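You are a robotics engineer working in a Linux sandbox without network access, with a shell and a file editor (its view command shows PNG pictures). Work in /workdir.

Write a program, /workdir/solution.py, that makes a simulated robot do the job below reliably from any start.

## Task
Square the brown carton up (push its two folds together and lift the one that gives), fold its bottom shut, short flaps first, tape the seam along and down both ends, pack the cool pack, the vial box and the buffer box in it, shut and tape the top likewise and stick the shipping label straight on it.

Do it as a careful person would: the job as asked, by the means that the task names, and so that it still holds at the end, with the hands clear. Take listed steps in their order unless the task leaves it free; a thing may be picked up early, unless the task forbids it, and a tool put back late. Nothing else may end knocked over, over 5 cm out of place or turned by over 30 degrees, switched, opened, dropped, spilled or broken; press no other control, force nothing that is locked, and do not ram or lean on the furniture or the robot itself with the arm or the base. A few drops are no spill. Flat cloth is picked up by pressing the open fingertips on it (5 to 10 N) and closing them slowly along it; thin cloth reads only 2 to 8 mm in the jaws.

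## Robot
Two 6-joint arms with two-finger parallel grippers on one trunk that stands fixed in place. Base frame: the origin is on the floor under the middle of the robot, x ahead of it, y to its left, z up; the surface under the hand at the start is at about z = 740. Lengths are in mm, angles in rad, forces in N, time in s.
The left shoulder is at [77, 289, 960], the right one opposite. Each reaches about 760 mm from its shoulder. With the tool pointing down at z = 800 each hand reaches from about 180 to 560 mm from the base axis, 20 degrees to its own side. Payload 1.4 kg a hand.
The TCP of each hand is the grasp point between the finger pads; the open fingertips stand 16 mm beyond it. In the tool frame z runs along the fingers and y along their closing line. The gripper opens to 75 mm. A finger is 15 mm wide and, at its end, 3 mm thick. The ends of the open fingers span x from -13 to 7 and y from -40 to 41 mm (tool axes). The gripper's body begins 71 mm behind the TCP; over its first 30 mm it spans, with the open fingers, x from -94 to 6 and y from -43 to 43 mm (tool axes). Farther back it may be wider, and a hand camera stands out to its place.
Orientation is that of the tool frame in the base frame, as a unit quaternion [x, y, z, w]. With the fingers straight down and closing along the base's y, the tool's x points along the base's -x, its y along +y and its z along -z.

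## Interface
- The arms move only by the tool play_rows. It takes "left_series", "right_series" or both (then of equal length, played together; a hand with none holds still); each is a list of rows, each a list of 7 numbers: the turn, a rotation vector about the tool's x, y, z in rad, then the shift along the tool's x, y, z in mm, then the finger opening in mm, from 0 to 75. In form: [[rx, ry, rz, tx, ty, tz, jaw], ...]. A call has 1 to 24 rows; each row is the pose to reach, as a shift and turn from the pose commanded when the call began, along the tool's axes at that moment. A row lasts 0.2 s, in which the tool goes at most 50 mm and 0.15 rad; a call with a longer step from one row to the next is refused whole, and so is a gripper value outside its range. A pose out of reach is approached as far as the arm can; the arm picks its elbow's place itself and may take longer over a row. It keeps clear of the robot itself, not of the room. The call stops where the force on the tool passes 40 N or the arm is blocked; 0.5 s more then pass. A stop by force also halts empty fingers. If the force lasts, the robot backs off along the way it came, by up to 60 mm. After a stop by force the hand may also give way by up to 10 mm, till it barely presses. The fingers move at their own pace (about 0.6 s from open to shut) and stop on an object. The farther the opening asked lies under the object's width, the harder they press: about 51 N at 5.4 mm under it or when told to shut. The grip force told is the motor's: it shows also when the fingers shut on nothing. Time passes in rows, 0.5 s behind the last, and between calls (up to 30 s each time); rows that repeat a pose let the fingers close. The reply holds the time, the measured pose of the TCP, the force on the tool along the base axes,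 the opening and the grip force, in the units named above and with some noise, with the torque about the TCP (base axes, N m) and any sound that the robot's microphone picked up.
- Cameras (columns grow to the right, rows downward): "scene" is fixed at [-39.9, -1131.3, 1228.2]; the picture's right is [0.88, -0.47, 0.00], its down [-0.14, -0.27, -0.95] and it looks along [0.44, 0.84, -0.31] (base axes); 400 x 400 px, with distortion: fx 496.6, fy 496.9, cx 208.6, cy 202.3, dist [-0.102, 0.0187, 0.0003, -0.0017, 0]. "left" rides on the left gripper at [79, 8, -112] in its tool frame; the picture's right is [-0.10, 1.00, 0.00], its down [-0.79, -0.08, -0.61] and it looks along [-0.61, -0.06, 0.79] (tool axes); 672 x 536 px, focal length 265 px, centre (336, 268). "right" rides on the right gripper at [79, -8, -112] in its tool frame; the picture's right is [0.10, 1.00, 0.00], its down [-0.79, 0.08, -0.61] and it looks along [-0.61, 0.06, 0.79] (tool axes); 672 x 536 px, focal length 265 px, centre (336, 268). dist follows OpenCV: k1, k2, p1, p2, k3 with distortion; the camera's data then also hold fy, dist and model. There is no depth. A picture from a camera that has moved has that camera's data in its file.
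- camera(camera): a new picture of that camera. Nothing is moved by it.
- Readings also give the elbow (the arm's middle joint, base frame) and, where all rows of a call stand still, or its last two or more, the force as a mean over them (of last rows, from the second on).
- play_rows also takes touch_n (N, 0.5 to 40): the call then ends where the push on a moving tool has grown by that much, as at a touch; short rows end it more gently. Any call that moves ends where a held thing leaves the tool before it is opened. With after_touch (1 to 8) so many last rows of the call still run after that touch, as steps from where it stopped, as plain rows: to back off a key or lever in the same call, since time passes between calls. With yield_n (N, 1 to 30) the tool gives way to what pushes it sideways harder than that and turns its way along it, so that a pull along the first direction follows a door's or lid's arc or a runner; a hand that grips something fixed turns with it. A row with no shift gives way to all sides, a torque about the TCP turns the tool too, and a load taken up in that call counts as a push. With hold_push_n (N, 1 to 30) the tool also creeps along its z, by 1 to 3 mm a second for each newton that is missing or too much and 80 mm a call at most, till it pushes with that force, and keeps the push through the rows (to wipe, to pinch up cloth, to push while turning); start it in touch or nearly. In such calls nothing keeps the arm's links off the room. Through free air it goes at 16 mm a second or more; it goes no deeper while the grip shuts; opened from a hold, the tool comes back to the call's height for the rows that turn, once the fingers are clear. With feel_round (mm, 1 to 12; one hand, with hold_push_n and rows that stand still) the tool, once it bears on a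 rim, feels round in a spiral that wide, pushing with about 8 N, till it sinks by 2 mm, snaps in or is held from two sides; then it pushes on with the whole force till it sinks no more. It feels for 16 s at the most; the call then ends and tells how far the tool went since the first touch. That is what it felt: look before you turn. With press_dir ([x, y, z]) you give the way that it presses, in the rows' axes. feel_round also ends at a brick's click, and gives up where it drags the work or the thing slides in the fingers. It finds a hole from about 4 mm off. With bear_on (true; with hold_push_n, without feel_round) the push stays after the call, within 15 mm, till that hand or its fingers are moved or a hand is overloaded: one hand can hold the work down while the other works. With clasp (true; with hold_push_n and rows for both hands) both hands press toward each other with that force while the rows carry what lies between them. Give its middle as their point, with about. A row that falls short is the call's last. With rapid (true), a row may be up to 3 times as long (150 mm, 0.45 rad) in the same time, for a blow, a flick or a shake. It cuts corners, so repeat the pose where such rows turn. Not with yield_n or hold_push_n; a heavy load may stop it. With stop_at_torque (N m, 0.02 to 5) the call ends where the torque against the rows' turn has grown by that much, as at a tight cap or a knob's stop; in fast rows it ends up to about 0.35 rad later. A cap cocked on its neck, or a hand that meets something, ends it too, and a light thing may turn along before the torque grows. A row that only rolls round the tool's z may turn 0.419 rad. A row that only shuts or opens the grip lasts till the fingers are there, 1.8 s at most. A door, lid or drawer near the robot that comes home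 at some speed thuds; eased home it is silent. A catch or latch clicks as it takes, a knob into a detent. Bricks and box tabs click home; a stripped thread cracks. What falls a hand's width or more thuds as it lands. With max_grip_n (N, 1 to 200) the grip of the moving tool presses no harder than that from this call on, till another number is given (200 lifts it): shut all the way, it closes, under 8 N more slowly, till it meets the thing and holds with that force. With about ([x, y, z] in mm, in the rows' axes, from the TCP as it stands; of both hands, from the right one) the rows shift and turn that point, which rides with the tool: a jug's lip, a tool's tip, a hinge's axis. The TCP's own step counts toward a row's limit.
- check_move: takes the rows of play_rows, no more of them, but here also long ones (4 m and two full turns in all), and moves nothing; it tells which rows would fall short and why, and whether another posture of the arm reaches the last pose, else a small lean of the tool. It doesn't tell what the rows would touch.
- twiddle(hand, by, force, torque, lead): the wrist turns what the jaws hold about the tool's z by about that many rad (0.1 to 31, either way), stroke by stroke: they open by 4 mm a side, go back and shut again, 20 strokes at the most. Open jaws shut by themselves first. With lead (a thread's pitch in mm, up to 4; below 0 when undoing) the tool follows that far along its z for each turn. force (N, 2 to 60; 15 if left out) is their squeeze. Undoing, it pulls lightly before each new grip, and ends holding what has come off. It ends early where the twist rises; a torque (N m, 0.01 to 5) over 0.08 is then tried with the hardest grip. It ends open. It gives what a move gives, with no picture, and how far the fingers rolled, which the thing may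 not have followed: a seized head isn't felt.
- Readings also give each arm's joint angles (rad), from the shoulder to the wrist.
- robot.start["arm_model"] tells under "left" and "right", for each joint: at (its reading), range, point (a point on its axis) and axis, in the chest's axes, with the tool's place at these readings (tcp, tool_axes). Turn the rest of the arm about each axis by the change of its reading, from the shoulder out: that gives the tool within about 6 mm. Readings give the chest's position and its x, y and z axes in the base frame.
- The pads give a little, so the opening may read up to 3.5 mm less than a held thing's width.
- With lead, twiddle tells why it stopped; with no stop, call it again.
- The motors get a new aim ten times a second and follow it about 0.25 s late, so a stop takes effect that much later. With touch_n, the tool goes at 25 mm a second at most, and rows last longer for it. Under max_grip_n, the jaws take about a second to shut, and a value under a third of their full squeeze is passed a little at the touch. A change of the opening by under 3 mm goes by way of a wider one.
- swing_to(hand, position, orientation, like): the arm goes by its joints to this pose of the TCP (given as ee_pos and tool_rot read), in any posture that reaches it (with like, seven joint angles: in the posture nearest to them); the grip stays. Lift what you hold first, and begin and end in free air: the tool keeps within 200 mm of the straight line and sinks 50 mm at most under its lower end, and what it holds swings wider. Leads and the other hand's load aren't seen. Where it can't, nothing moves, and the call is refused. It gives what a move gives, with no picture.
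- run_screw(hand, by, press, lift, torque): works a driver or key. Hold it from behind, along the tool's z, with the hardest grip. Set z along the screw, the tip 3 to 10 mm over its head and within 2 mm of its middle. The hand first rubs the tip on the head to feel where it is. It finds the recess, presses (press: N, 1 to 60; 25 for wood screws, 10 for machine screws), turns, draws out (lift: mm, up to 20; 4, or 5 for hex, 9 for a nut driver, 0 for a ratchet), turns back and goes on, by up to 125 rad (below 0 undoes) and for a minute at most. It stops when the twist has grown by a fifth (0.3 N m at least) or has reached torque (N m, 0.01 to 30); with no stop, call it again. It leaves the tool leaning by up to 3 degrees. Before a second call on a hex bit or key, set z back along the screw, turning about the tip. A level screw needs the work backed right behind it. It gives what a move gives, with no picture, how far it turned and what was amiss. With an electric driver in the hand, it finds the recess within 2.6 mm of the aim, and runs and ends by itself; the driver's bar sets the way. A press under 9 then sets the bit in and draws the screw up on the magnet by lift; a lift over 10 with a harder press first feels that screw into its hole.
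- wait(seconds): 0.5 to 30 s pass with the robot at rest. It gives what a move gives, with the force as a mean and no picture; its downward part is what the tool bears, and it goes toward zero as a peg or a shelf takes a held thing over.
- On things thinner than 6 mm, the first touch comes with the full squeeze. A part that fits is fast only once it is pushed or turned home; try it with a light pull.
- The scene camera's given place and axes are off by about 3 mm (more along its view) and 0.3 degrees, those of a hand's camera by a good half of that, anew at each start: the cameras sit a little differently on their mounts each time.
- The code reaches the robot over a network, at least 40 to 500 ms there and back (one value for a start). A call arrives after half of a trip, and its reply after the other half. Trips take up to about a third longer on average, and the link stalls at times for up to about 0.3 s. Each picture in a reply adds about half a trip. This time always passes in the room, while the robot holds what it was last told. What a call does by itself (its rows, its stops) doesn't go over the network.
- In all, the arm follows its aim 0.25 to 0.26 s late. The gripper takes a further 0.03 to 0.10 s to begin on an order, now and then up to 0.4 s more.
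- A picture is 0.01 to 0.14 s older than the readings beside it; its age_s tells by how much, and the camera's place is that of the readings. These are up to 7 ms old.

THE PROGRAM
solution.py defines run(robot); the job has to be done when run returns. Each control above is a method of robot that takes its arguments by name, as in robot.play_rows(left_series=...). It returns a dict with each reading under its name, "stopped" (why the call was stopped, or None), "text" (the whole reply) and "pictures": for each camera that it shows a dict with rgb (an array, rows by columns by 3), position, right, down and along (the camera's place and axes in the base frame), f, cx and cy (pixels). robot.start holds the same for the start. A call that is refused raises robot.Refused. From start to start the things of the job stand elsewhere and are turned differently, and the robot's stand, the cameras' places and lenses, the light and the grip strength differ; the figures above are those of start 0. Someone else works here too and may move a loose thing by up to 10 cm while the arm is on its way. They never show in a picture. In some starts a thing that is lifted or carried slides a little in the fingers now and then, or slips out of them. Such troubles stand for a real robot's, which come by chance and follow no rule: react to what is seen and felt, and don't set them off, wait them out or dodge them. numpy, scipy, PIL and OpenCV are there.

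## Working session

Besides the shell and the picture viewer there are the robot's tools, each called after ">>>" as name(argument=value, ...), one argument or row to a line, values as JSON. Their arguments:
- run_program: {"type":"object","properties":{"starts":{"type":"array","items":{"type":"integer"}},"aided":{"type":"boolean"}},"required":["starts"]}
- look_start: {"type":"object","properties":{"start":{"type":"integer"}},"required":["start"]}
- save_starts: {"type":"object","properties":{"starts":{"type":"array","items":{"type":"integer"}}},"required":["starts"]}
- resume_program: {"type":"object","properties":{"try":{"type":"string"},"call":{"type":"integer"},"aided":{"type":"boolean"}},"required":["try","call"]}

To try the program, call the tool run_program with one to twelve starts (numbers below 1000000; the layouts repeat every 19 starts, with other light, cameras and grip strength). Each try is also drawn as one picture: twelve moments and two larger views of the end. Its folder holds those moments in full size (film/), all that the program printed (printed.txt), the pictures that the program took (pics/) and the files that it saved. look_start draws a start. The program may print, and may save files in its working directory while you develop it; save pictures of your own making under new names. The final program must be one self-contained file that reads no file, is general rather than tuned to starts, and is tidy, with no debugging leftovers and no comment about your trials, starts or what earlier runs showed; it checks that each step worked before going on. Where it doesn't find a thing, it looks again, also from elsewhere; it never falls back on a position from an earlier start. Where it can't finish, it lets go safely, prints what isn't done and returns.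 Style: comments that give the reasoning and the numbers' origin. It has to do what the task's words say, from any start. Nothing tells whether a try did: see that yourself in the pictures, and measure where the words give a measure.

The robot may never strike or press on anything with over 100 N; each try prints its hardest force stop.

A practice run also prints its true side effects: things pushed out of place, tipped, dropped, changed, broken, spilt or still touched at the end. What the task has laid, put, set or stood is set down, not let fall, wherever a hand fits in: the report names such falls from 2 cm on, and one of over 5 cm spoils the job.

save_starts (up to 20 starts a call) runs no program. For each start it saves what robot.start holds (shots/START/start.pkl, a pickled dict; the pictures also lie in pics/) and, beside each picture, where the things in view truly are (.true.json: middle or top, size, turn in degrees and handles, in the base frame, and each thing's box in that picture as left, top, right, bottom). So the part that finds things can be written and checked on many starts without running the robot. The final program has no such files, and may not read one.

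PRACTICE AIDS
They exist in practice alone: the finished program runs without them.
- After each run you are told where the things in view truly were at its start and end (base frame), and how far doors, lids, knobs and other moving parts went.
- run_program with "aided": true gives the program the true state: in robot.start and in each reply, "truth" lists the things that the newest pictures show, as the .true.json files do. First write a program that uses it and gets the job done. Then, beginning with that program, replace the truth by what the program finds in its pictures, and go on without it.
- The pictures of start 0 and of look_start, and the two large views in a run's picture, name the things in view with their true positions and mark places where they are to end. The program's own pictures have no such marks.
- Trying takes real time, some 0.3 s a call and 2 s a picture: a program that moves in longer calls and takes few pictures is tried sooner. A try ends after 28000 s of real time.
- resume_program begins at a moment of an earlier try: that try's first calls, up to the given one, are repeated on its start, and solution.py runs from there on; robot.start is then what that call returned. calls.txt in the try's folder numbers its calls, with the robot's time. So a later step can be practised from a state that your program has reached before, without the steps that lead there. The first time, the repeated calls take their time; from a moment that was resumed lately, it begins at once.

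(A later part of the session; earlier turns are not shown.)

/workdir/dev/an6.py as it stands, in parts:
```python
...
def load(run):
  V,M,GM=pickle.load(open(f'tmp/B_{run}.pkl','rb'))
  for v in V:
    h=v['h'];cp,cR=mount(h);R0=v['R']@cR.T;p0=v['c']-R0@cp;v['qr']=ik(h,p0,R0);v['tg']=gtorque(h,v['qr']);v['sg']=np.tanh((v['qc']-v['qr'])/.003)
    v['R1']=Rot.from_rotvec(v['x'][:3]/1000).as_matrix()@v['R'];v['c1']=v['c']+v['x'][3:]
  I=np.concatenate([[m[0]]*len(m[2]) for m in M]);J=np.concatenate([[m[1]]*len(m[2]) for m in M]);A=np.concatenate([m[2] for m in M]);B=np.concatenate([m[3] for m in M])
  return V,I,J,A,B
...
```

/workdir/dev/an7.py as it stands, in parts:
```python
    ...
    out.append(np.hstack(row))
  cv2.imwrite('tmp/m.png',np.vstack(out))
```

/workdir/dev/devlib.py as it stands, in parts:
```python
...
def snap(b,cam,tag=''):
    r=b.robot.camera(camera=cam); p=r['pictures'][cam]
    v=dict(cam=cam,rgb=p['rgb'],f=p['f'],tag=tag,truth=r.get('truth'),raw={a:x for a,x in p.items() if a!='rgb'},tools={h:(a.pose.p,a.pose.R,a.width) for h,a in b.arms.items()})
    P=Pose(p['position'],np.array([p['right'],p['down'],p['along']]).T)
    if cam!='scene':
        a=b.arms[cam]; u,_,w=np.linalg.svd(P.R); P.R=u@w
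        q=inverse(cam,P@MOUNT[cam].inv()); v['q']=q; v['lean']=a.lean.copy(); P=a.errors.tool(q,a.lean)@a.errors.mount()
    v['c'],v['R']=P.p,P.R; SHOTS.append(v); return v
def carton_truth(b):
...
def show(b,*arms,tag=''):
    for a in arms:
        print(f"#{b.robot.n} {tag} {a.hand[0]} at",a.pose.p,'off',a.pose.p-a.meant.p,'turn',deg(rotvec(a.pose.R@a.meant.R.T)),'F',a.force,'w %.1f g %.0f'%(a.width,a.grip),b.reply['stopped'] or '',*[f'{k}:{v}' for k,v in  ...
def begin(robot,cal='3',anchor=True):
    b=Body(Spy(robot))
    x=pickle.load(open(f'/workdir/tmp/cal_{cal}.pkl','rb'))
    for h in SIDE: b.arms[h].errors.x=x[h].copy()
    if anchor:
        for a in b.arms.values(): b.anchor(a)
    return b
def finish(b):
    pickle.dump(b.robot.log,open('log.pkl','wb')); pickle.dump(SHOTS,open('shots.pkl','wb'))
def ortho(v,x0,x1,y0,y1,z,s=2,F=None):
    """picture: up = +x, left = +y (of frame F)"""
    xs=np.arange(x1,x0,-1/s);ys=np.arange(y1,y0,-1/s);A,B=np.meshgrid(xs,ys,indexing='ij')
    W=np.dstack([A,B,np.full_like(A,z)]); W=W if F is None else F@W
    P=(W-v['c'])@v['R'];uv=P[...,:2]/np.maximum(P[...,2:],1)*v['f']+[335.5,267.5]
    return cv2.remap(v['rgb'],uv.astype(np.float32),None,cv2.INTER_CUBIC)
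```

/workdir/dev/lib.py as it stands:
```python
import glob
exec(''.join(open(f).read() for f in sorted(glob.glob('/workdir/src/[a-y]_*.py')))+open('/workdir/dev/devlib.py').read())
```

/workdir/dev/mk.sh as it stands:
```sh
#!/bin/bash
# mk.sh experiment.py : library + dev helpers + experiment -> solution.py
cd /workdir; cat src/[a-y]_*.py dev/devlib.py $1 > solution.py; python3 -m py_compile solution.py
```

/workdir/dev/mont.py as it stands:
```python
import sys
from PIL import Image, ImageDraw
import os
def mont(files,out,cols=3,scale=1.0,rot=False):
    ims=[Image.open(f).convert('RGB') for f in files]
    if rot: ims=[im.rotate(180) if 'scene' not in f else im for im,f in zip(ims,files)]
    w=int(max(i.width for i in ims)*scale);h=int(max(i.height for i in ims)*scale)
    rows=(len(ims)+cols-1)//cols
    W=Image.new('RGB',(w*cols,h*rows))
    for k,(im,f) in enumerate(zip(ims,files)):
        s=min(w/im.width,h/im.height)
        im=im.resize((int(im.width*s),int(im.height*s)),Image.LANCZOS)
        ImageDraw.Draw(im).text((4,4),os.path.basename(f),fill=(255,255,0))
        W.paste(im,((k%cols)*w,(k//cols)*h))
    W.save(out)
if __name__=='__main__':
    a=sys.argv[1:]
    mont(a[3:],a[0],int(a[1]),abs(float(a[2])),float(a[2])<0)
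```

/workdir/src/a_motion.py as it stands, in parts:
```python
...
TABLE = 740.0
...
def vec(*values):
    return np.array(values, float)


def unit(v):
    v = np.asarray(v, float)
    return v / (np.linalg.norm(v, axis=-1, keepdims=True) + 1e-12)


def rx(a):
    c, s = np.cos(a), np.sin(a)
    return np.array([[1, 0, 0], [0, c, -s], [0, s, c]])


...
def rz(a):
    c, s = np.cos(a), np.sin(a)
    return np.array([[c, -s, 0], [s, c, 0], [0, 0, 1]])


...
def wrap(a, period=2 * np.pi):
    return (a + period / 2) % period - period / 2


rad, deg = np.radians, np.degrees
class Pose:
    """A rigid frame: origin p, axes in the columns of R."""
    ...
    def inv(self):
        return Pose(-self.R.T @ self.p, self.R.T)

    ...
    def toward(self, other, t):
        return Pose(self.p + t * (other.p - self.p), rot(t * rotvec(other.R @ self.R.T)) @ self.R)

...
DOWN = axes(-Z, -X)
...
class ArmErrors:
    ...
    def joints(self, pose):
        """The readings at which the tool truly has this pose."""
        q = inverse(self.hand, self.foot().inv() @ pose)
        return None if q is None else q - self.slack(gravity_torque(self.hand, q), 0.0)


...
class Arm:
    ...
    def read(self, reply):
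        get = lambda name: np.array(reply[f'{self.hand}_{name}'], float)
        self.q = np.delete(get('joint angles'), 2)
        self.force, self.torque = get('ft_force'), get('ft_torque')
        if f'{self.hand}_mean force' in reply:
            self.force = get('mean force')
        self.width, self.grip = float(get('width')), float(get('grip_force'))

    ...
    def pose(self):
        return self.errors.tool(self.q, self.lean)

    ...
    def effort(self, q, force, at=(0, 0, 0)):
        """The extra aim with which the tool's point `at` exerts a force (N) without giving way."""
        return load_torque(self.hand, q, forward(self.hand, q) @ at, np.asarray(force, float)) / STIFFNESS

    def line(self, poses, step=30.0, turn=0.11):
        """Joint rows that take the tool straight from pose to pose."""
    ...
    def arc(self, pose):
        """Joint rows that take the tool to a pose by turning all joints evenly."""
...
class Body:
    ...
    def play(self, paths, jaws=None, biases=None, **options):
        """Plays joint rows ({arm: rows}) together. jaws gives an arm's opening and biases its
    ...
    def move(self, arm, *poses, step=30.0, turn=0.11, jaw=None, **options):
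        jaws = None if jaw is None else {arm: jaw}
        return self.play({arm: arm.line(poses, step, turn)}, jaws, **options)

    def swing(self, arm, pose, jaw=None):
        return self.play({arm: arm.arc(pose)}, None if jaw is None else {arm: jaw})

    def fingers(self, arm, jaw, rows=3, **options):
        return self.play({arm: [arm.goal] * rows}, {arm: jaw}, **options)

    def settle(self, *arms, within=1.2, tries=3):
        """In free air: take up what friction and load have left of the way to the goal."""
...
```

>>> run_program(
  starts=[7],
  aided=true,
)

```text
start 7: the program ran to its end; ended at 20 s after 14 calls; force stops 0; side effects: none; picture: runs/013_start7/film.png
truly, at the start (base frame, mm): brown carton middle [415.0, 75.0, 742.0], turned -90.0 degrees; cool pack middle [554.0, 380.0, 752.0], turned 157.0 degrees; brown carton inside top [370.0, 75.0, 818.0], turned -90.0 degrees; vial box middle [370.0, 260.0, 760.0], turned -2.0 degrees; buffer box middle [502.0, 255.0, 758.0], turned -47.0 degrees; shipping label middle [600.0, -225.0, 815.0], turned -90.0 degrees; brown carton back bottom flap middle [326.0, -75.0, 751.0], turned to 0.0 degrees (shut 90.0, open 0.0); brown carton left bottom flap middle [330.0, 110.0, 748.0], turned to 0.0 degrees (shut 90.0, open 0.0); brown carton back wall middle [415.0, -75.0, 751.0], turned to 178.0 degrees (shut 90.0, open 0.0); brown carton front bottom flap middle [326.0, 75.0, 742.0], turned to 0.0 degrees (shut 90.0, open 0.0); brown carton left wall middle [415.0, 110.0, 748.0], turned to 2.0 degrees (shut 90.0, open 0.0); brown carton back top flap middle [504.0, -75.0, 751.0], turned to 0.0 degrees (shut 90.0, open 0.0); brown carton left top flap middle [500.0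, 110.0, 748.0], turned to 0.0 degrees (shut 90.0, open 0.0); brown carton front top flap middle [504.0, 75.0, 742.0], turned to 0.0 degrees (shut 90.0, open 0.0); red tape gun middle [439.0, -351.0, 769.0], turned 10.0 degrees; label feeder middle [626.0, -225.0, 777.0], turned -90.0 degrees
truly, at the end (base frame, mm): brown carton middle [415.0, 75.0, 742.0], turned -90.0 degrees; cool pack middle [554.0, 380.0, 752.0], turned 157.0 degrees; brown carton inside top [370.0, 75.0, 818.0], turned -90.0 degrees; vial box middle [370.0, 260.0, 760.0], turned -2.0 degrees; buffer box middle [502.0, 255.0, 758.0], turned -47.0 degrees; shipping label middle [600.0, -225.0, 815.0], turned -90.0 degrees; label feeder middle [626.0, -225.0, 777.0], turned -90.0 degrees; red tape gun middle [439.0, -351.0, 769.0], turned 10.0 degrees; brown carton right top flap middle [500.0, -110.0, 744.0], turned to -0.0 degrees (shut 90.0, open 0.0); brown carton back top flap middle [504.0, -75.0, 751.0], turned to 0.0 degrees (shut 90.0, open 0.0); brown carton right wall middle [415.0, -110.0, 744.0], turned to 2.0 degrees (shut 90.0, open 0.0); brown carton back wall middle [415.0, -75.0, 751.0], turned to 178.0 degrees (shut 90.0, open 0.0); brown carton right bottom flap middle [330.0, -110.0, 744.0], turned to -0.0 degrees (shut 90.0, open 0.0); brown carton left bottom flap middle [330.0, 110.0, 748.0], turned to 0.0 degrees (shut 90.0, open 0.0); brown carton back bottom flap middle [326.0, -75.0, 751.0], turned to 0.0 degrees (shut 90.0, open 0.0); brown carton left wall middle [415.0, 110.0, 748.0], turned to 2.0 degrees (shut 90.0, open 0.0)
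truly, parts that move: brown carton back bottom flap turns from 90 (shut) to 0 (open) degrees: 0 at the start, 0 to 0 on the way, 0 at the end; brown carton left bottom flap turns from 90 (shut) to 0 (open) degrees: 0 at the start, 0 to 0 on the way, 0 at the end; brown carton back wall turns from 90 (shut) to 0 (open) degrees: 178 at the start, 178 to 178 on the way, 178 at the end; brown carton front bottom flap turns from 90 (shut) to 0 (open) degrees: 0 at the start, 0 to 0 on the way, 0 at the end; brown carton left wall turns from 90 (shut) to 0 (open) degrees: 2 at the start, 2 to 2 on the way, 2 at the end; brown carton back top flap turns from 90 (shut) to 0 (open) degrees: 0 at the start, 0 to 0 on the way, 0 at the end; brown carton left top flap turns from 90 (shut) to 0 (open) degrees: 0 at the start, 0 to 0 on the way, 0 at the end; brown carton front top flap turns from 90 (shut) to 0 (open) degrees: 0 at the start, 0 to 0 on the way, 0 at the end
#6  r at [ 355.9 -315.3  885.8] off [-1.5  0.  -1.6] turn [0.2 0.2 0.1] F [-0.6 -0.4  2.6] w 74.9 g 0 
#10  r at [ 461.  -265.7  887. ] off [ 0.5  1.  -0.4] turn [ 0.2  0.1 -0.2] F [1.  0.1 2.1] w 74.9 g 0 
#14  r at [ 558.  -248.5  850.2] off [-1.   0.9 -7.3] turn [0.1 0.9 0.2] F [10.6  2.7  1.8] w 74.9 g 0 
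no (120, 20, 215)
the right arm does not reach [ 559. -249.  920.]
```

```bash
cd /workdir && python3 - <<'EOF'
exec(open('/workdir/dev/lib.py').read())
S=pickle.load(open('runs/013_start7/shots.pkl','rb'))
G=Pose((439,-351,740),rz(rad(10)))
def grid(o,x0,x1,y0,y1,s):
    for x in range(int(np.ceil(x0/20)*20),x1,20):
        r=int((x1-x)*s); cv2.line(o,(0,r),(o.shape[1],r),(0,255,255) if x%100==0 else (90,140,140),1); cv2.putText(o,str(x),(0,r),0,.4,(0,0,255))
    for y in range(int(np.ceil(y0/20)*20),y1,20):
        c=int((y1-y)*s); cv2.line(o,(c,0),(c,o.shape[0]),(0,255,255) if y%100==0 else (90,140,140),1); cv2.putText(o,str(y),(c,12),0,.4,(0,0,255))
    return o
ims=[]
for i,z in((0,44),(1,54),(2,54),(2,3)):
    o=ortho(S[i],-170,170,-80,80,z,3,G); o=((o/255.)**.65*255).astype('u1'); ims.append(grid(o,-170,170,-80,80,3))
cv2.imwrite('tmp/m.png',np.hstack(ims)[...,::-1])
EOF
python3 dev/mont.py tmp/m2.png 3 -0.9 runs/013_start7/pics/0[0-9][1-9]_right.png
```

```text
(no output)
```

View /workdir/tmp/m.png

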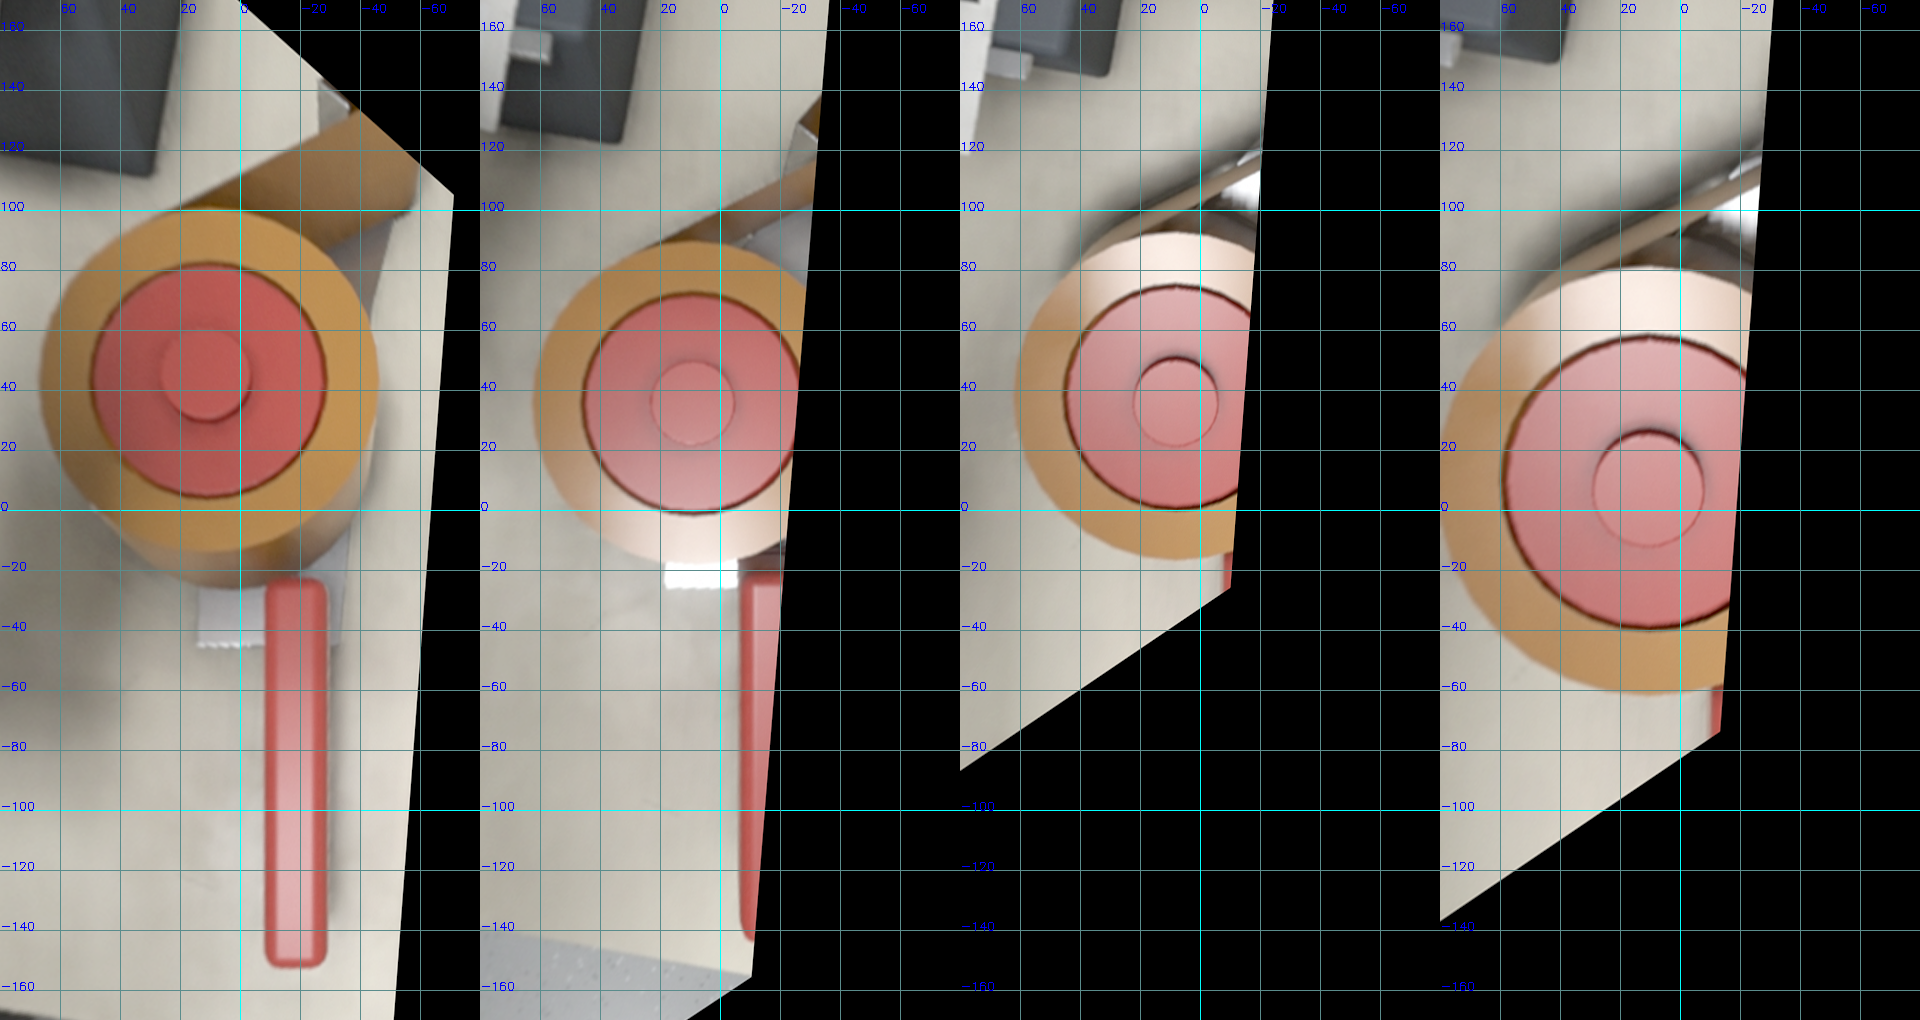

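View /workdir/tmp/m2.png

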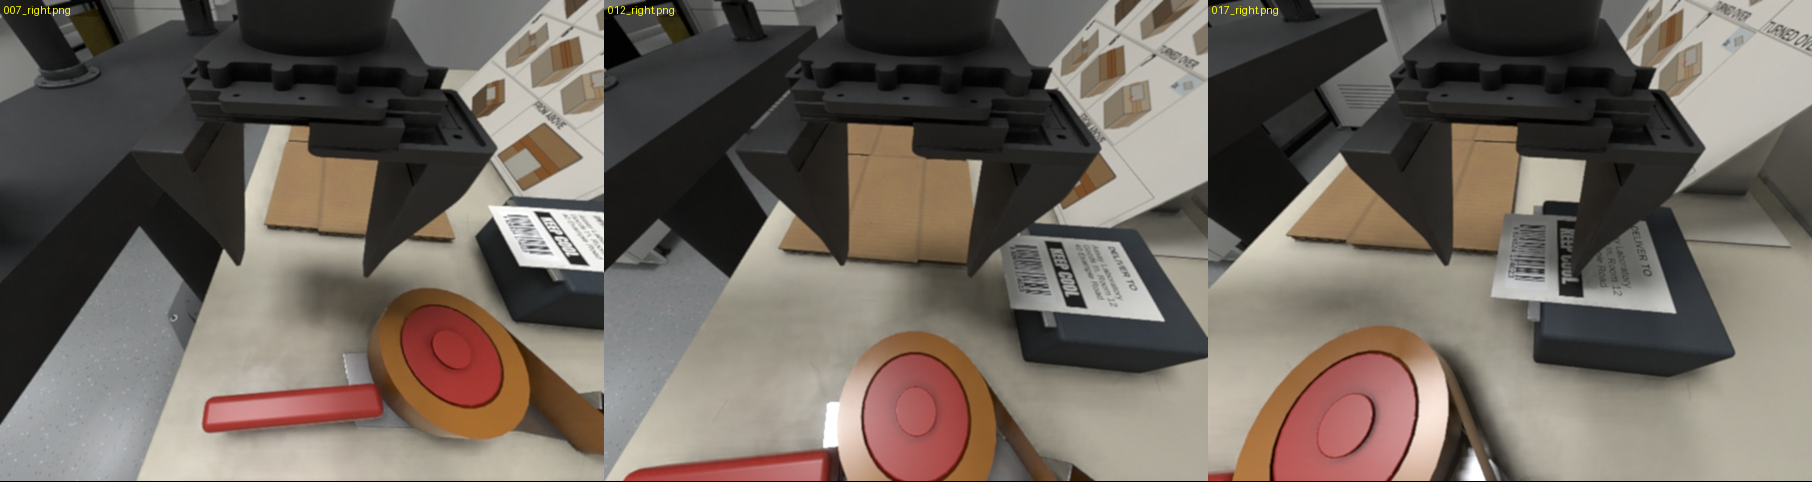

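```bash
cd /workdir && python3 - <<'EOF'
import json,glob,numpy as np,cv2,pickle
exec(open('/workdir/dev/lib.py').read())
ims=[]
for s in range(19):
    T={}
    for f in glob.glob(f'shots/{s}/pics/*.true.json'):
        d=json.load(open(f))
        for t in (d if isinstance(d,list) else d['things']): T[t['name']]=t
    im=np.full((300,470,3),255,'u1')
    P=lambda x,y:(int((600-y)/3),int((900-x)/3))
    def box(c,sz,yaw,col):
        F=Pose((c[0],c[1],0),rz(rad(yaw)));pts=[P(*(F@(a*sz[0]/2,b*sz[1]/2,0))[:2]) for a,b in((1,1),(1,-1),(-1,-1),(-1,1))]
        cv2.polylines(im,[np.array(pts)],True,col,1)
    for x in range(200,900,100): cv2.line(im,P(x,600),P(x,-800),(225,225,225) if x!=400 else (190,190,190))
    for y in range(-800,600,100): cv2.line(im,P(0,y),P(900,y),(225,225,225) if y else (190,190,190))
    for y in (300,-300): cv2.circle(im,P(60,y),167,(200,230,200))
    for k,t in T.items():
        if 'size' not in t or 'centre' not in t: continue
        c=t['centre']
        if k=='brown carton':
            F=Pose((c[0],c[1],0),rz(rad(t['yaw'])));box(F@(75,0,0),(370,253),t['yaw'],(0,80,160));cv2.circle(im,P(*(F@(260,0,0))[:2]),3,(0,80,160),-1)
        else: box(c,t['size'],t['yaw'],{'cool pack':(255,0,0),'vial box':(200,0,200),'buffer box':(0,180,200),'red tape gun':(0,0,255)}.get(k,(0,0,0)))
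    cv2.putText(im,str(s),(4,14),0,.5,(0,0,0)); ims.append(im)
ims.append(ims[0]*0+255)
cv2.imwrite('tmp/m.png',np.vstack([np.hstack(ims[i:i+4]) for i in range(0,20,4)]))
EOF
```

```text
(no output)
```

View /workdir/tmp/m.png

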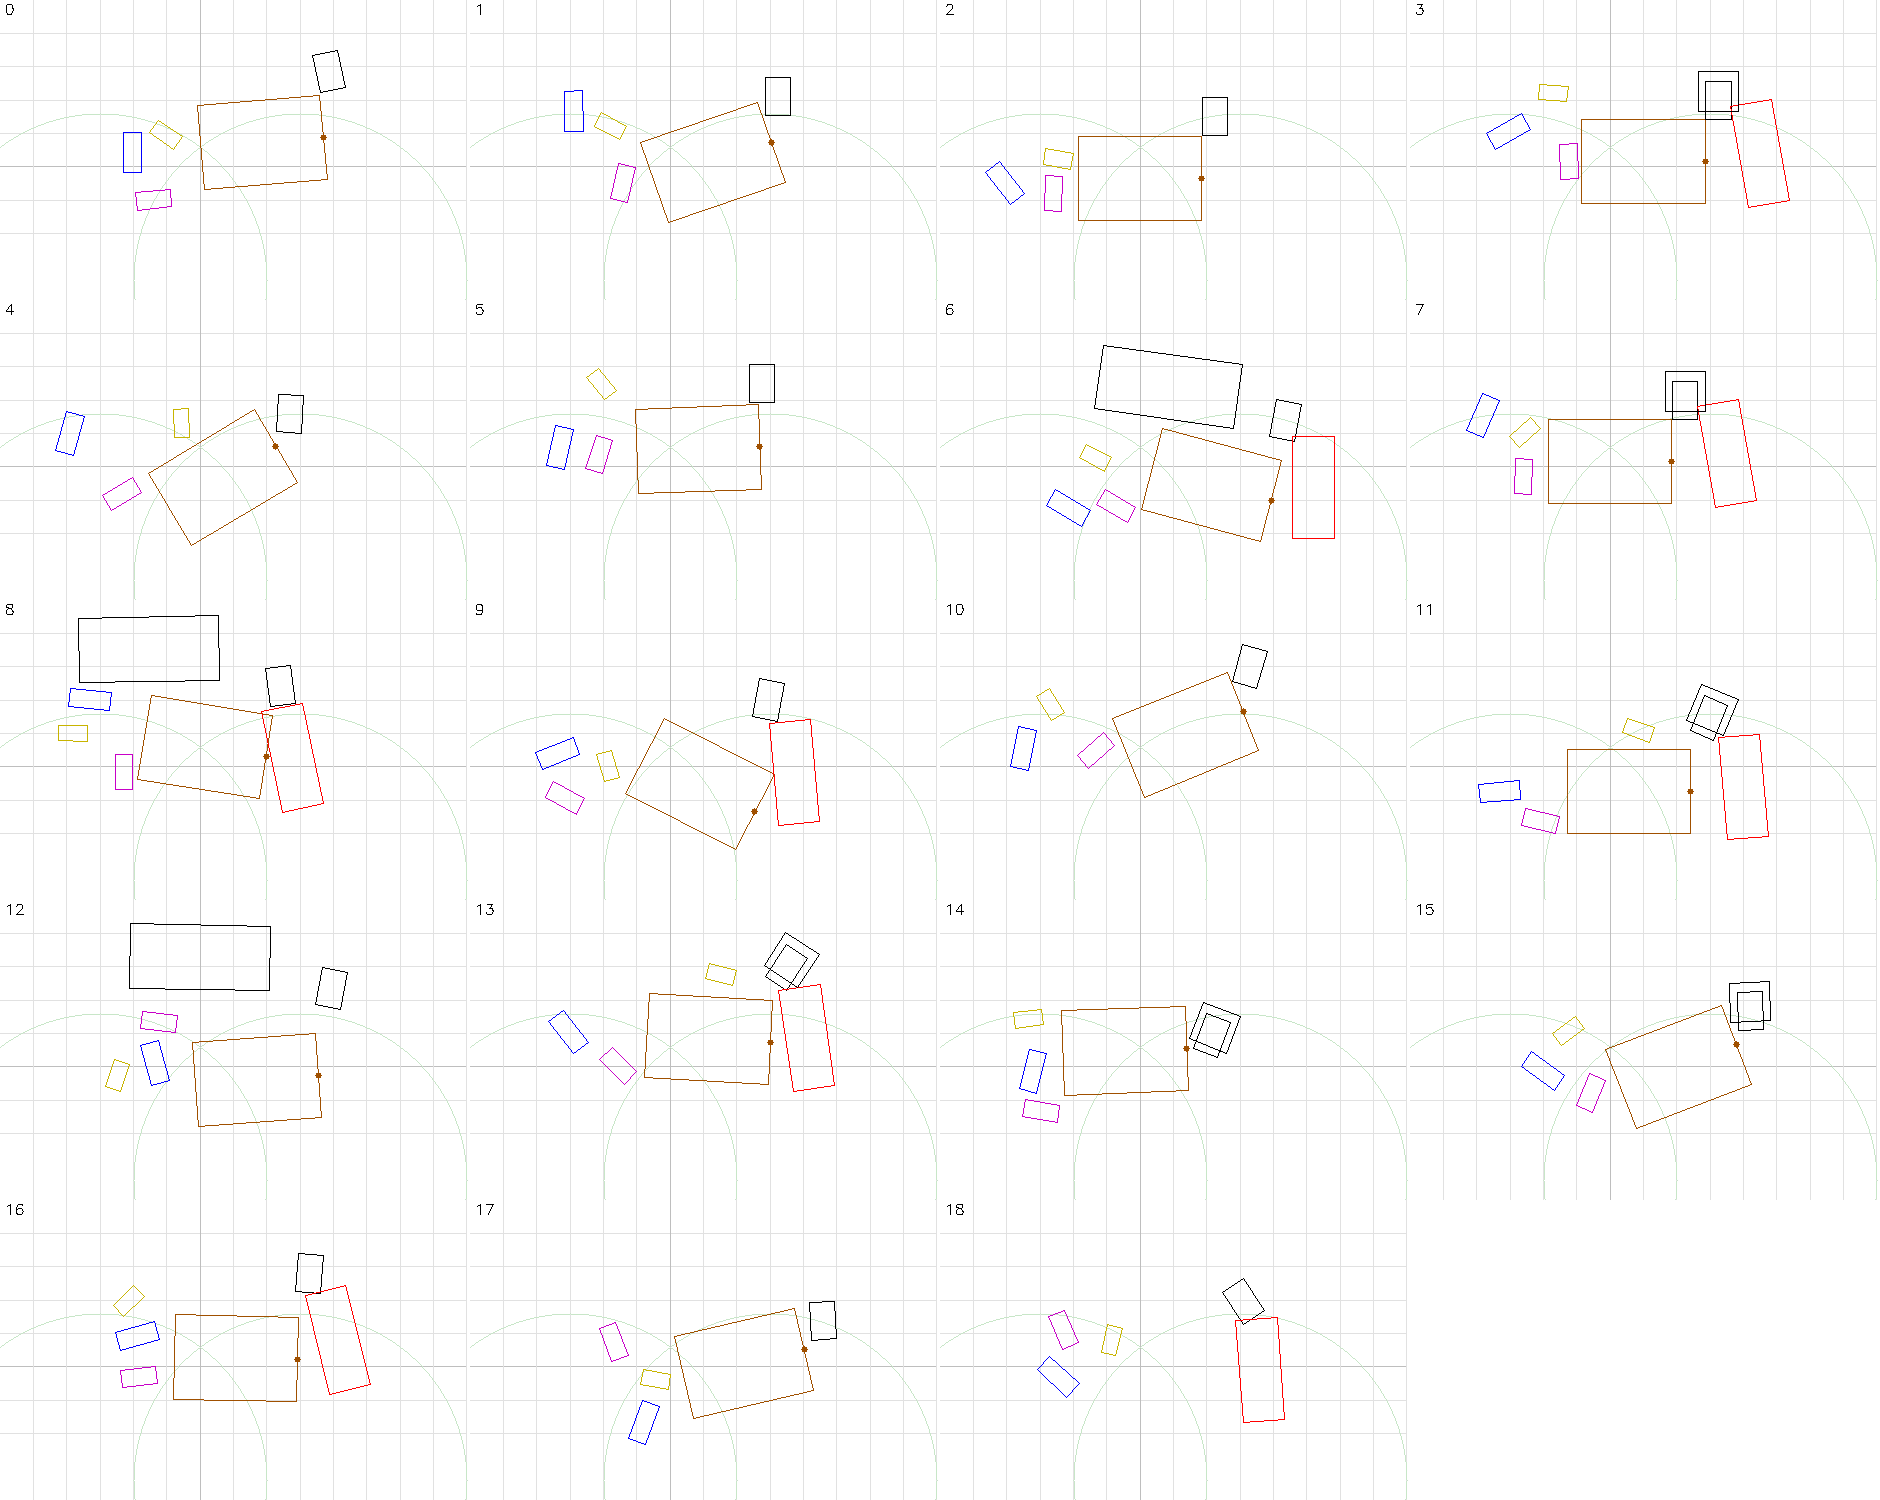

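```bash
cd /workdir && cat >> dev/devlib.py <<'EOF'
def th(b): return b.robot.truth['brown carton left wall']['now']
def tilted(F,p,tilt,side,tip=(-3,0,16),spin=0):
    """tool leaning to `side` (+1 left) by tilt deg, its tip at p in frame F"""
    R=rx(-side*rad(tilt))@rz(rad(spin))@DOWN
    return F@Pose(vec(*p)-R@tip,R)
def shift_item(b,name,dst,yaw2):
    L=b.left
    P=lambda p,y,z:Pose((p[0],p[1],z),rz(rad(y))@DOWN)
    for k in range(3):
        t=b.robot.truth[name]; src=t['centre']; yaw=wrap(t['yaw'],180)
        b.swing(L,P(src,yaw,860),jaw=75); snap(b,'left')
        if np.allclose(src,b.robot.truth[name]['centre'],atol=2): break
    b.move(L,P(src,yaw,800)); b.settle(L); b.move(L,P(src,yaw,764),step=12); b.fingers(L,0,rows=5,max_grip_n=25); show(b,L)
    b.move(L,P(src,yaw,840),P(dst,yaw2,840)); b.move(L,P(dst,yaw2,764),step=15); b.fingers(L,75,max_grip_n=200); b.move(L,P(dst,yaw2,860))
EOF
cat > dev/e9.py <<'EOF'
def run(robot):
    b=begin(robot,'7');L,R=b.left,b.right
    try:
        shift_item(b,'vial box',(300,450),0); shift_item(b,'buffer box',(430,450),0)
        t=b.robot.truth['brown carton']; F=Pose((*t['centre'][:2],TABLE),rz(rad(t['yaw']+90)))
        b.play({L:L.arc(tilted(F,(3,118,80),30,1)),R:R.arc(tilted(F,(3,-275,80),8,-1))},jaws={L:0,R:0})
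        b.play({L:L.line([tilted(F,(3,118,12),30,1)],15),R:R.line([tilted(F,(3,-275,12),8,-1)],15)}); b.settle(L,R)
        b.play({L:L.line([tilted(F,(3,116,-1),30,1)],4),R:R.line([tilted(F,(3,-273,1),8,-1)],4)})
        l0,r0=L.bias.copy(),R.bias.copy(); TIP=(-3,0,16)
        b.play({L:[L.goal]*3},biases={L:[l0,l0+L.effort(L.goal,(0,0,-12),TIP)]})
        b.move(R,tilted(F,(3,-256,1),8,-1),step=4); show(b,R,L); print(carton_truth(b))
        A=(F.inv()@(L.pose@TIP))[1]-5
        def fold(t,f):
            t=rad(t); c=vec(3,A-220-150*np.cos(t),3.5+150*np.sin(t))
            return c+(0,-6,-9),F.R@(f*unit(vec(3,A,0)-c))
        def go(ts,fs,step=4):
            rows,rb,lb,lr=[],[R.bias],[L.bias],[]
            for t,f in zip(ts,fs):
                p,force=fold(t,f); q=R.errors.joints(tilted(F,p,np.interp(t,(0,90),(8,0)),-1)); rows.append(q); rb.append(r0+R.effort(q,force,(-3,0,6)))
                ql=L.errors.joints(tilted(F,(3,116,-1),np.interp(t,(50,100),(30,50)),1)); lr.append(ql); lb.append(l0+L.effort(ql,F.R@(0,-.7*f,-12),TIP))
            b.play({R:rows,L:lr},biases={R:rb[1:],L:lb[1:]}); show(b,R,tag=str(ts[-1])); print('    ',carton_truth(b)[:7],carton_truth(b)[-90:-40])
        go([2]*3,[4,8,10]); go(np.linspace(3,12,6),[10]*6)
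        go([12]*5,np.linspace(12,22,5)); go([12]*3,np.linspace(24,28,3))
        f=lambda t:np.interp(t,(25,35,50,70,90,120),(26,21,15,11,9,7))
        for a,c in ((13,25),(26,45),(47,70),(72,90)):
            ts=np.arange(a,c+.1,2); go(ts,f(ts))
        for peak in (100,112,124):
            ts=np.linspace(80,peak,10); go(ts,f(ts))
            ts=np.linspace(peak,peak-55,10); go(ts,np.linspace(f(peak),0,10)*np.r_[1,.6,.3,[0]*7])
        b.play({R:R.line([R.meant+(0,-30,0),R.meant+(0,-40,60)]),L:L.line([L.meant+(0,15,10),L.meant+(0,40,120)])},biases={R:r0*0,L:l0*0}); snap(b,'scene'); print(carton_truth(b))
    except Failed as e: print(e)
    finish(b)
EOF
dev/mk.sh dev/e9.py
```

```text
(no output)
```

>>> run_program(
  starts=[7],
  aided=true,
)

```text
start 7: the program crashed; ended at 83 s after 44 calls; force stops 0; side effects: sample carton is still touched; picture: runs/014_start7/film.png
truly, at the start (base frame, mm): brown carton middle [415.0, 75.0, 742.0], turned -90.0 degrees; cool pack middle [554.0, 380.0, 752.0], turned 157.0 degrees; brown carton inside top [370.0, 75.0, 818.0], turned -90.0 degrees; vial box middle [370.0, 260.0, 760.0], turned -2.0 degrees; buffer box middle [502.0, 255.0, 758.0], turned -47.0 degrees; shipping label middle [600.0, -225.0, 815.0], turned -90.0 degrees; brown carton back bottom flap middle [326.0, -75.0, 751.0], turned to 0.0 degrees (shut 90.0, open 0.0); brown carton left bottom flap middle [330.0, 110.0, 748.0], turned to 0.0 degrees (shut 90.0, open 0.0); brown carton back wall middle [415.0, -75.0, 751.0], turned to 178.0 degrees (shut 90.0, open 0.0); brown carton front bottom flap middle [326.0, 75.0, 742.0], turned to 0.0 degrees (shut 90.0, open 0.0); brown carton left wall middle [415.0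, 110.0, 748.0], turned to 2.0 degrees (shut 90.0, open 0.0); brown carton back top flap middle [504.0, -75.0, 751.0], turned to 0.0 degrees (shut 90.0, open 0.0); brown carton left top flap middle [500.0, 110.0, 748.0], turned to 0.0 degrees (shut 90.0, open 0.0); brown carton front top flap middle [504.0, 75.0, 742.0], turned to 0.0 degrees (shut 90.0, open 0.0); red tape gun middle [439.0, -351.0, 769.0], turned 10.0 degrees; label feeder middle [626.0, -225.0, 777.0], turned -90.0 degrees
truly, at the end (base frame, mm): brown carton middle [414.0, 95.0, 742.0], turned -91.0 degrees; cool pack middle [554.0, 380.0, 752.0], turned 157.0 degrees; brown carton inside top [369.0, 96.0, 818.0], turned -91.0 degrees; vial box middle [301.0, 448.0, 760.0], turned 0.0 degrees; buffer box middle [429.0, 452.0, 758.0], turned 1.0 degrees; shipping label middle [600.0, -225.0, 815.0], turned -90.0 degrees; brown carton left wall middle [414.0, 130.0, 748.0], turned to 2.0 degrees (shut 90.0, open 0.0); brown carton left bottom flap middle [329.0, 131.0, 748.0], turned to 0.1 degrees (shut 90.0, open 0.0); brown carton left top flap middle [499.0, 129.0, 748.0], turned to 0.1 degrees (shut 90.0, open 0.0); brown carton back wall middle [412.0, -55.0, 751.0], turned to 178.0 degrees (shut 90.0, open 0.0); brown carton front bottom flap middle [325.0, 96.0, 742.0], turned to 0.3 degrees (shut 90.0, open 0.0); brown carton front top flap middle [503.0, 94.0, 742.0], turned to 0.1 degrees (shut 90.0, open 0.0); brown carton back bottom flap middle [323.0, -53.0, 751.0], turned to 0.3 degrees (shut 90.0, open 0.0); brown carton back top flap middle [500.0, -56.0, 751.0], turned to 0.3 degrees (shut 90.0, open 0.0); red tape gun middle [439.0, -351.0, 769.0], turned 10.0 degrees; label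 feeder middle [626.0, -225.0, 777.0], turned -90.0 degrees
truly, parts that move: brown carton back bottom flap turns from 90 (shut) to 0 (open) degrees: 0 at the start, 0 to 0.3 on the way, 0.3 at the end; brown carton left bottom flap turns from 90 (shut) to 0 (open) degrees: 0 at the start, 0 to 0.1 on the way, 0.1 at the end; brown carton back wall turns from 90 (shut) to 0 (open) degrees: 178 at the start, 178 to 178 on the way, 178 at the end; brown carton front bottom flap turns from 90 (shut) to 0 (open) degrees: 0 at the start, 0 to 0.4 on the way, 0.3 at the end; brown carton left wall turns from 90 (shut) to 0 (open) degrees: 2 at the start, 2 to 2 on the way, 2 at the end; brown carton back top flap turns from 90 (shut) to 0 (open) degrees: 0 at the start, 0 to 0.3 on the way, 0.3 at the end; brown carton left top flap turns from 90 (shut) to 0 (open) degrees: 0 at the start, 0 to 0.1 on the way, 0.1 at the end; brown carton front top flap turns from 90 (shut) to 0 (open) degrees: 0 at the start, 0 to 0.2 on the way, 0.1 at the end
  1.5  0.7] F [  0.5 -19.5   0.2] w 0.1 g 43 
     l 2.0 | 0 b0 | carton [413.0, 83.0, 758.0] y-91 t8 | carto
#38 44.0 r at [ 404.  -161.6  851.7] off [-10.6 -14.7  -3. ] turn [-4.5  2.4  0.8] F [ -0.4 -17.4   2.2] w 0.1 g 43 
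     l 2.0 | b0 | carton [411.0, 85.0, 770.0] y-92 t14 | carton
#39 69.0 r at [ 404.8 -143.   895.1] off [ -9.9 -50.9   4.6] turn [-11.2   2.8   0.3] F [ -4.3 -21.1   5.6] w 0.1 g 42 
     l 2.0 | b0 | carton [411.0, 90.0, 784.0] y-92 t22 | carton
#40 90.0 r at [ 415.6 -126.6  918.2] off [  1.  -88.6  17.7] turn [-17.8   0.8   0.3] F [ -6.  -27.1   7.5] w 0.1 g 42 
     l 2.0 | b0 | carton [415.0, 94.0, 791.0] y-90 t26 | carton
#41 100.0 r at [ 440.7 -105.6  912.8] off [ 26.  -93.6  14.6] turn [-17.6  -4.1   0.7] F [ -5.7 -28.7   6.8] w 0.1 g 42 
     l 2.0 | 0 | carton [424.0, 116.0, 790.0] y-86 t25 | carton
#42 45.0 r at [ 411.5 -146.5  853.9] off [-3.2 -1.4 -2.6] turn [-0.5  0.5  0.3] F [ 6.9  3.2 -1.4] w 0.1 g 43 
     l 2.0 | b0 | carton [414.0, 102.0, 746.0] y-91 t2 | carton
#43 112.0 r at [409.   39.3 877. ] off [ -5.7  21.  -12.5] turn [3.1 0.8 0.7] F [-7.2 -7.6 -0.4] w 0.1 g 42 
     l 2.0 | 0 b0 | carton [414.0, 96.0, 742.0] y-91 t0 | carto
#44 57.0 r at [ 411.5 -119.6  874.3] off [-3.2  0.8 -2. ] turn [-0.4  0.7  0.1] F [4.9 3.  0. ] w 0.1 g 42 
     l 2.0 | 0 b0 | carton [414.0, 95.0, 742.0] y-91 t0 | carto
Traceback (most recent call last):
  File "solution.py", line 481, in run
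    ts=np.linspace(80,peak,10); go(ts,f(ts))
                                ~~^^^^^^^^^^
  File "solution.py", line 472, in go
    p,force=fold(t,f); q=R.errors.joints(tilted(F,p,np.interp(t,(0,90),(8,0)),-1)); rows.append(q); rb.append(r0+R.effort(q,force,(-3,0,6)))
                                                                                                                 ~~~~~~~~^^^^^^^^^^^^^^^^^^
  File "solution.py", line 265, in effort
    return load_torque(self.hand, q, forward(self.hand, q) @ at, np.asarray(force, float)) / STIFFNESS
                                     ~~~~~~~^^^^^^^^^^^^^^
  File "solution.py", line 126, in forward
    return chain(hand, q)[1]
           ~~~~~^^^^^^^^^
  File "solution.py", line 116, in chain
    R = rz(-s * q[0])
                ~^^^
TypeError: 'NoneType' object is not subscriptable
```

```bash
cd /workdir && head -8 runs/014_start7/printed.txt | cut -c1-150; cat > dev/e10.py <<'EOF'
def run(robot):
    b=begin(robot,'7');L,R=b.left,b.right
    try:
        F=Pose((415,75,TABLE)); TIP=(-3,0,16)
        def low(p,tilt,jaw,back=0): return tilted(F,p,tilt,-1,(-3,-jaw/2,16-back))
        b.play({L:L.arc(tilted(F,(3,118,80),30,1)),R:R.arc(low((3,-275,80),45,30))},jaws={L:0,R:30})
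        b.play({L:L.line([tilted(F,(3,118,12),30,1)],15),R:R.line([low((3,-275,12),45,30)],15)}); b.settle(L,R)
        b.play({L:L.line([tilted(F,(3,116,-1),30,1)],4),R:R.line([low((3,-273,1),45,30)],4)})
        l0,r0=L.bias.copy(),R.bias.copy()
        b.play({L:[L.goal]*3},biases={L:[l0,l0+L.effort(L.goal,(0,0,-12),TIP)]})
        A=(F.inv()@(L.pose@TIP))[1]-5; print('A',A+75)
        def fold(t,lift=0):
            t=rad(t); c=vec(0,-220-150*np.cos(t),3.5+150*np.sin(t)); c=rx(-rad(lift))@c
            return c+(3,A,0),F.R@unit(-c)
        b.move(R,low((3,A-355,1),45,30),step=4)
        b.move(R,low(fold(2,5)[0]+(0,0,-4),58,30,25),low(fold(2,11)[0]+(0,0,-4),72,30,50),low(fold(2,13)[0]+(0,0,-4),75,30,92),step=6); show(b,R,L); print(carton_truth(b)); snap(b,'right')
        def go(poses,forces,jaw,ltilt=30,at=(-3,0,-66),tag=''):
            rows=[R.errors.joints(p) for p in poses]; lr=[L.errors.joints(tilted(F,(3,116,-1),a,1)) for a in np.ones(len(rows))*ltilt]
            b.play({R:rows,L:lr},jaws={R:jaw},biases={R:[r0+R.effort(q,f,at) for q,f in zip(rows,forces)],L:[l0+L.effort(q,(0,-.7*f[1],-12),TIP) for q,f in zip(lr,forces)]})
            show(b,R,tag=tag); print('    ',carton_truth(b)[:7],carton_truth(b)[-90:-40])
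        P=R.meant; u=vec(0,1,-.12)
        go([P]*3,[u*f for f in (3,6,8)],30)
        for f in (10,14,18,22,26,30):
            go([P]*4,[u*f]*4,75,tag=str(f))
            if th(b)>12: break
        if th(b)>12:
            snap(b,'right')
            Q=lambda t:tilted(F,fold(t)[0]+(0,8,0),90-t/2-3,-1,(-3,-12,-66))
            go([P.toward(Q(42),s) for s in np.linspace(.1,1,10)],[u*f]*10,75); snap(b,'right')
            P=R.meant
            go([P.toward(Q(22),s) for s in np.linspace(.1,1,8)],[u*x for x in np.linspace(f,0,8)],75)
            b.move(R,low(fold(2,8)[0],70,75,50),low(fold(2,3)[0]+(0,-6,-6),50,75,5),low(fold(2,0)[0]+(0,-25,6),45,75,0),step=8); print(carton_truth(b))
            b.move(R,tilted(F,(3,A-390,10),8,-1),jaw=0); b.move(R,tilted(F,(3,A-372,5),8,-1),step=5)
            def arc(ts,fs):
                go([tilted(F,fold(t)[0]+(0,-10,-20),np.interp(t,(0,90),(8,12)),-1) for t in ts],[fold(t)[1]*f for t,f in zip(ts,fs)],0,np.interp(ts,(50,100),(30,50)),(-3,0,-4),str(ts[-1]))
            f=lambda t:np.interp(t,(25,35,50,70,90,120),(22,19,14,10,8,6))
            arc([10]*4,[4,8,12,16])
            for a,c in ((11,25),(26,46),(47,71),(72,90)):
                ts=np.arange(a,c+.1,2); arc(ts,f(ts))
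            for peak in (100,112,124):
                ts=np.linspace(80,peak,10); arc(ts,f(ts))
                ts=np.linspace(peak,peak-50,10); arc(ts,np.linspace(f(peak),0,10)*np.r_[1,.6,.3,[0]*7])
            b.play({R:R.line([R.meant+(0,-30,0),R.meant+(0,-40,60)]),L:L.line([L.meant+(0,15,10),L.meant+(0,40,120)])},biases={R:r0*0,L:l0*0}); snap(b,'scene'); print(carton_truth(b))
    except Exception as e: print(repr(e))
    finish(b)
EOF
dev/mk.sh dev/e10.py; python3 -c "
exec(open('/workdir/dev/lib.py').read())
for i,d in enumerate(pickle.load(open('runs/014_start7/log.pkl','rb'))[:1]): print(i)" 2>&1 | tail -1; sed -n 20,32p runs/014_start7/calls.txt
```

```text
#10  l at [366.  260.1 762.8] off [-3.5  0.1 -1.3] turn [-0.2  0.3  0.4] F [ 0.5 -0.4  1.4] w 51.1 g 21 
#20  l at [499.8 256.  760.7] off [-1.6  1.  -3.4] turn [ 0.2  0.  -0.1] F [-1.  -0.1  1.1] w 45.6 g 22 
#32  r at [ 416.3 -185.8  758. ] off [ 1.7 -2.5  1.2] turn [-0.2 -0.3  0.2] F [-4.2 -1.9  1.1] w 0.1 g 43 
#32  l at [412.8 201.3 751.9] off [-1.8  2.2 -1. ] turn [0.2 0.4 0.2] F [-0.9  0.9 14. ] w 0.0 g 43 
l 2.0 | b 178.0 | bottom l0 f0 b0 | top l0 f0 b0 | carton [415.0, 78.0, 742.0] y-90 t0 | carton inside [371.0, 79.0, 819.0] y-90 tNone
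#33 2 r at [ 414.7 -179.3  756.3] off [ 0.1 10.6  0.7] turn [ 1.3 -0.3  0.7] F [-1.7 -5.3  1.5] w 0.1 g 42 
     l 2.0 | 0 b0 | carton [415.0, 81.0, 742.0] y-90 t0 | carto
#34 12.0 r at [ 411.4 -179.1  780.8] off [-3.2  7.4 -0.8] turn [1.2 0.8 0.4] F [-0.1 -8.2 -3.3] w 0.1 g 43 
FileNotFoundError: [Errno 2] No such file or directory: 'runs/014_start7/log.pkl'
20 32.2 s play_rows
21 35.3 s play_rows
22 37.2 s play_rows
23 38.8 s play_rows
24 40.4 s play_rows
25 42.8 s play_rows
26 44.6 s play_rows
27 45.8 s play_rows
28 47.0 s play_rows
29 48.2 s play_rows
30 49.8 s play_rows
31 51.2 s play_rows
32 53.0 s play_rows
```

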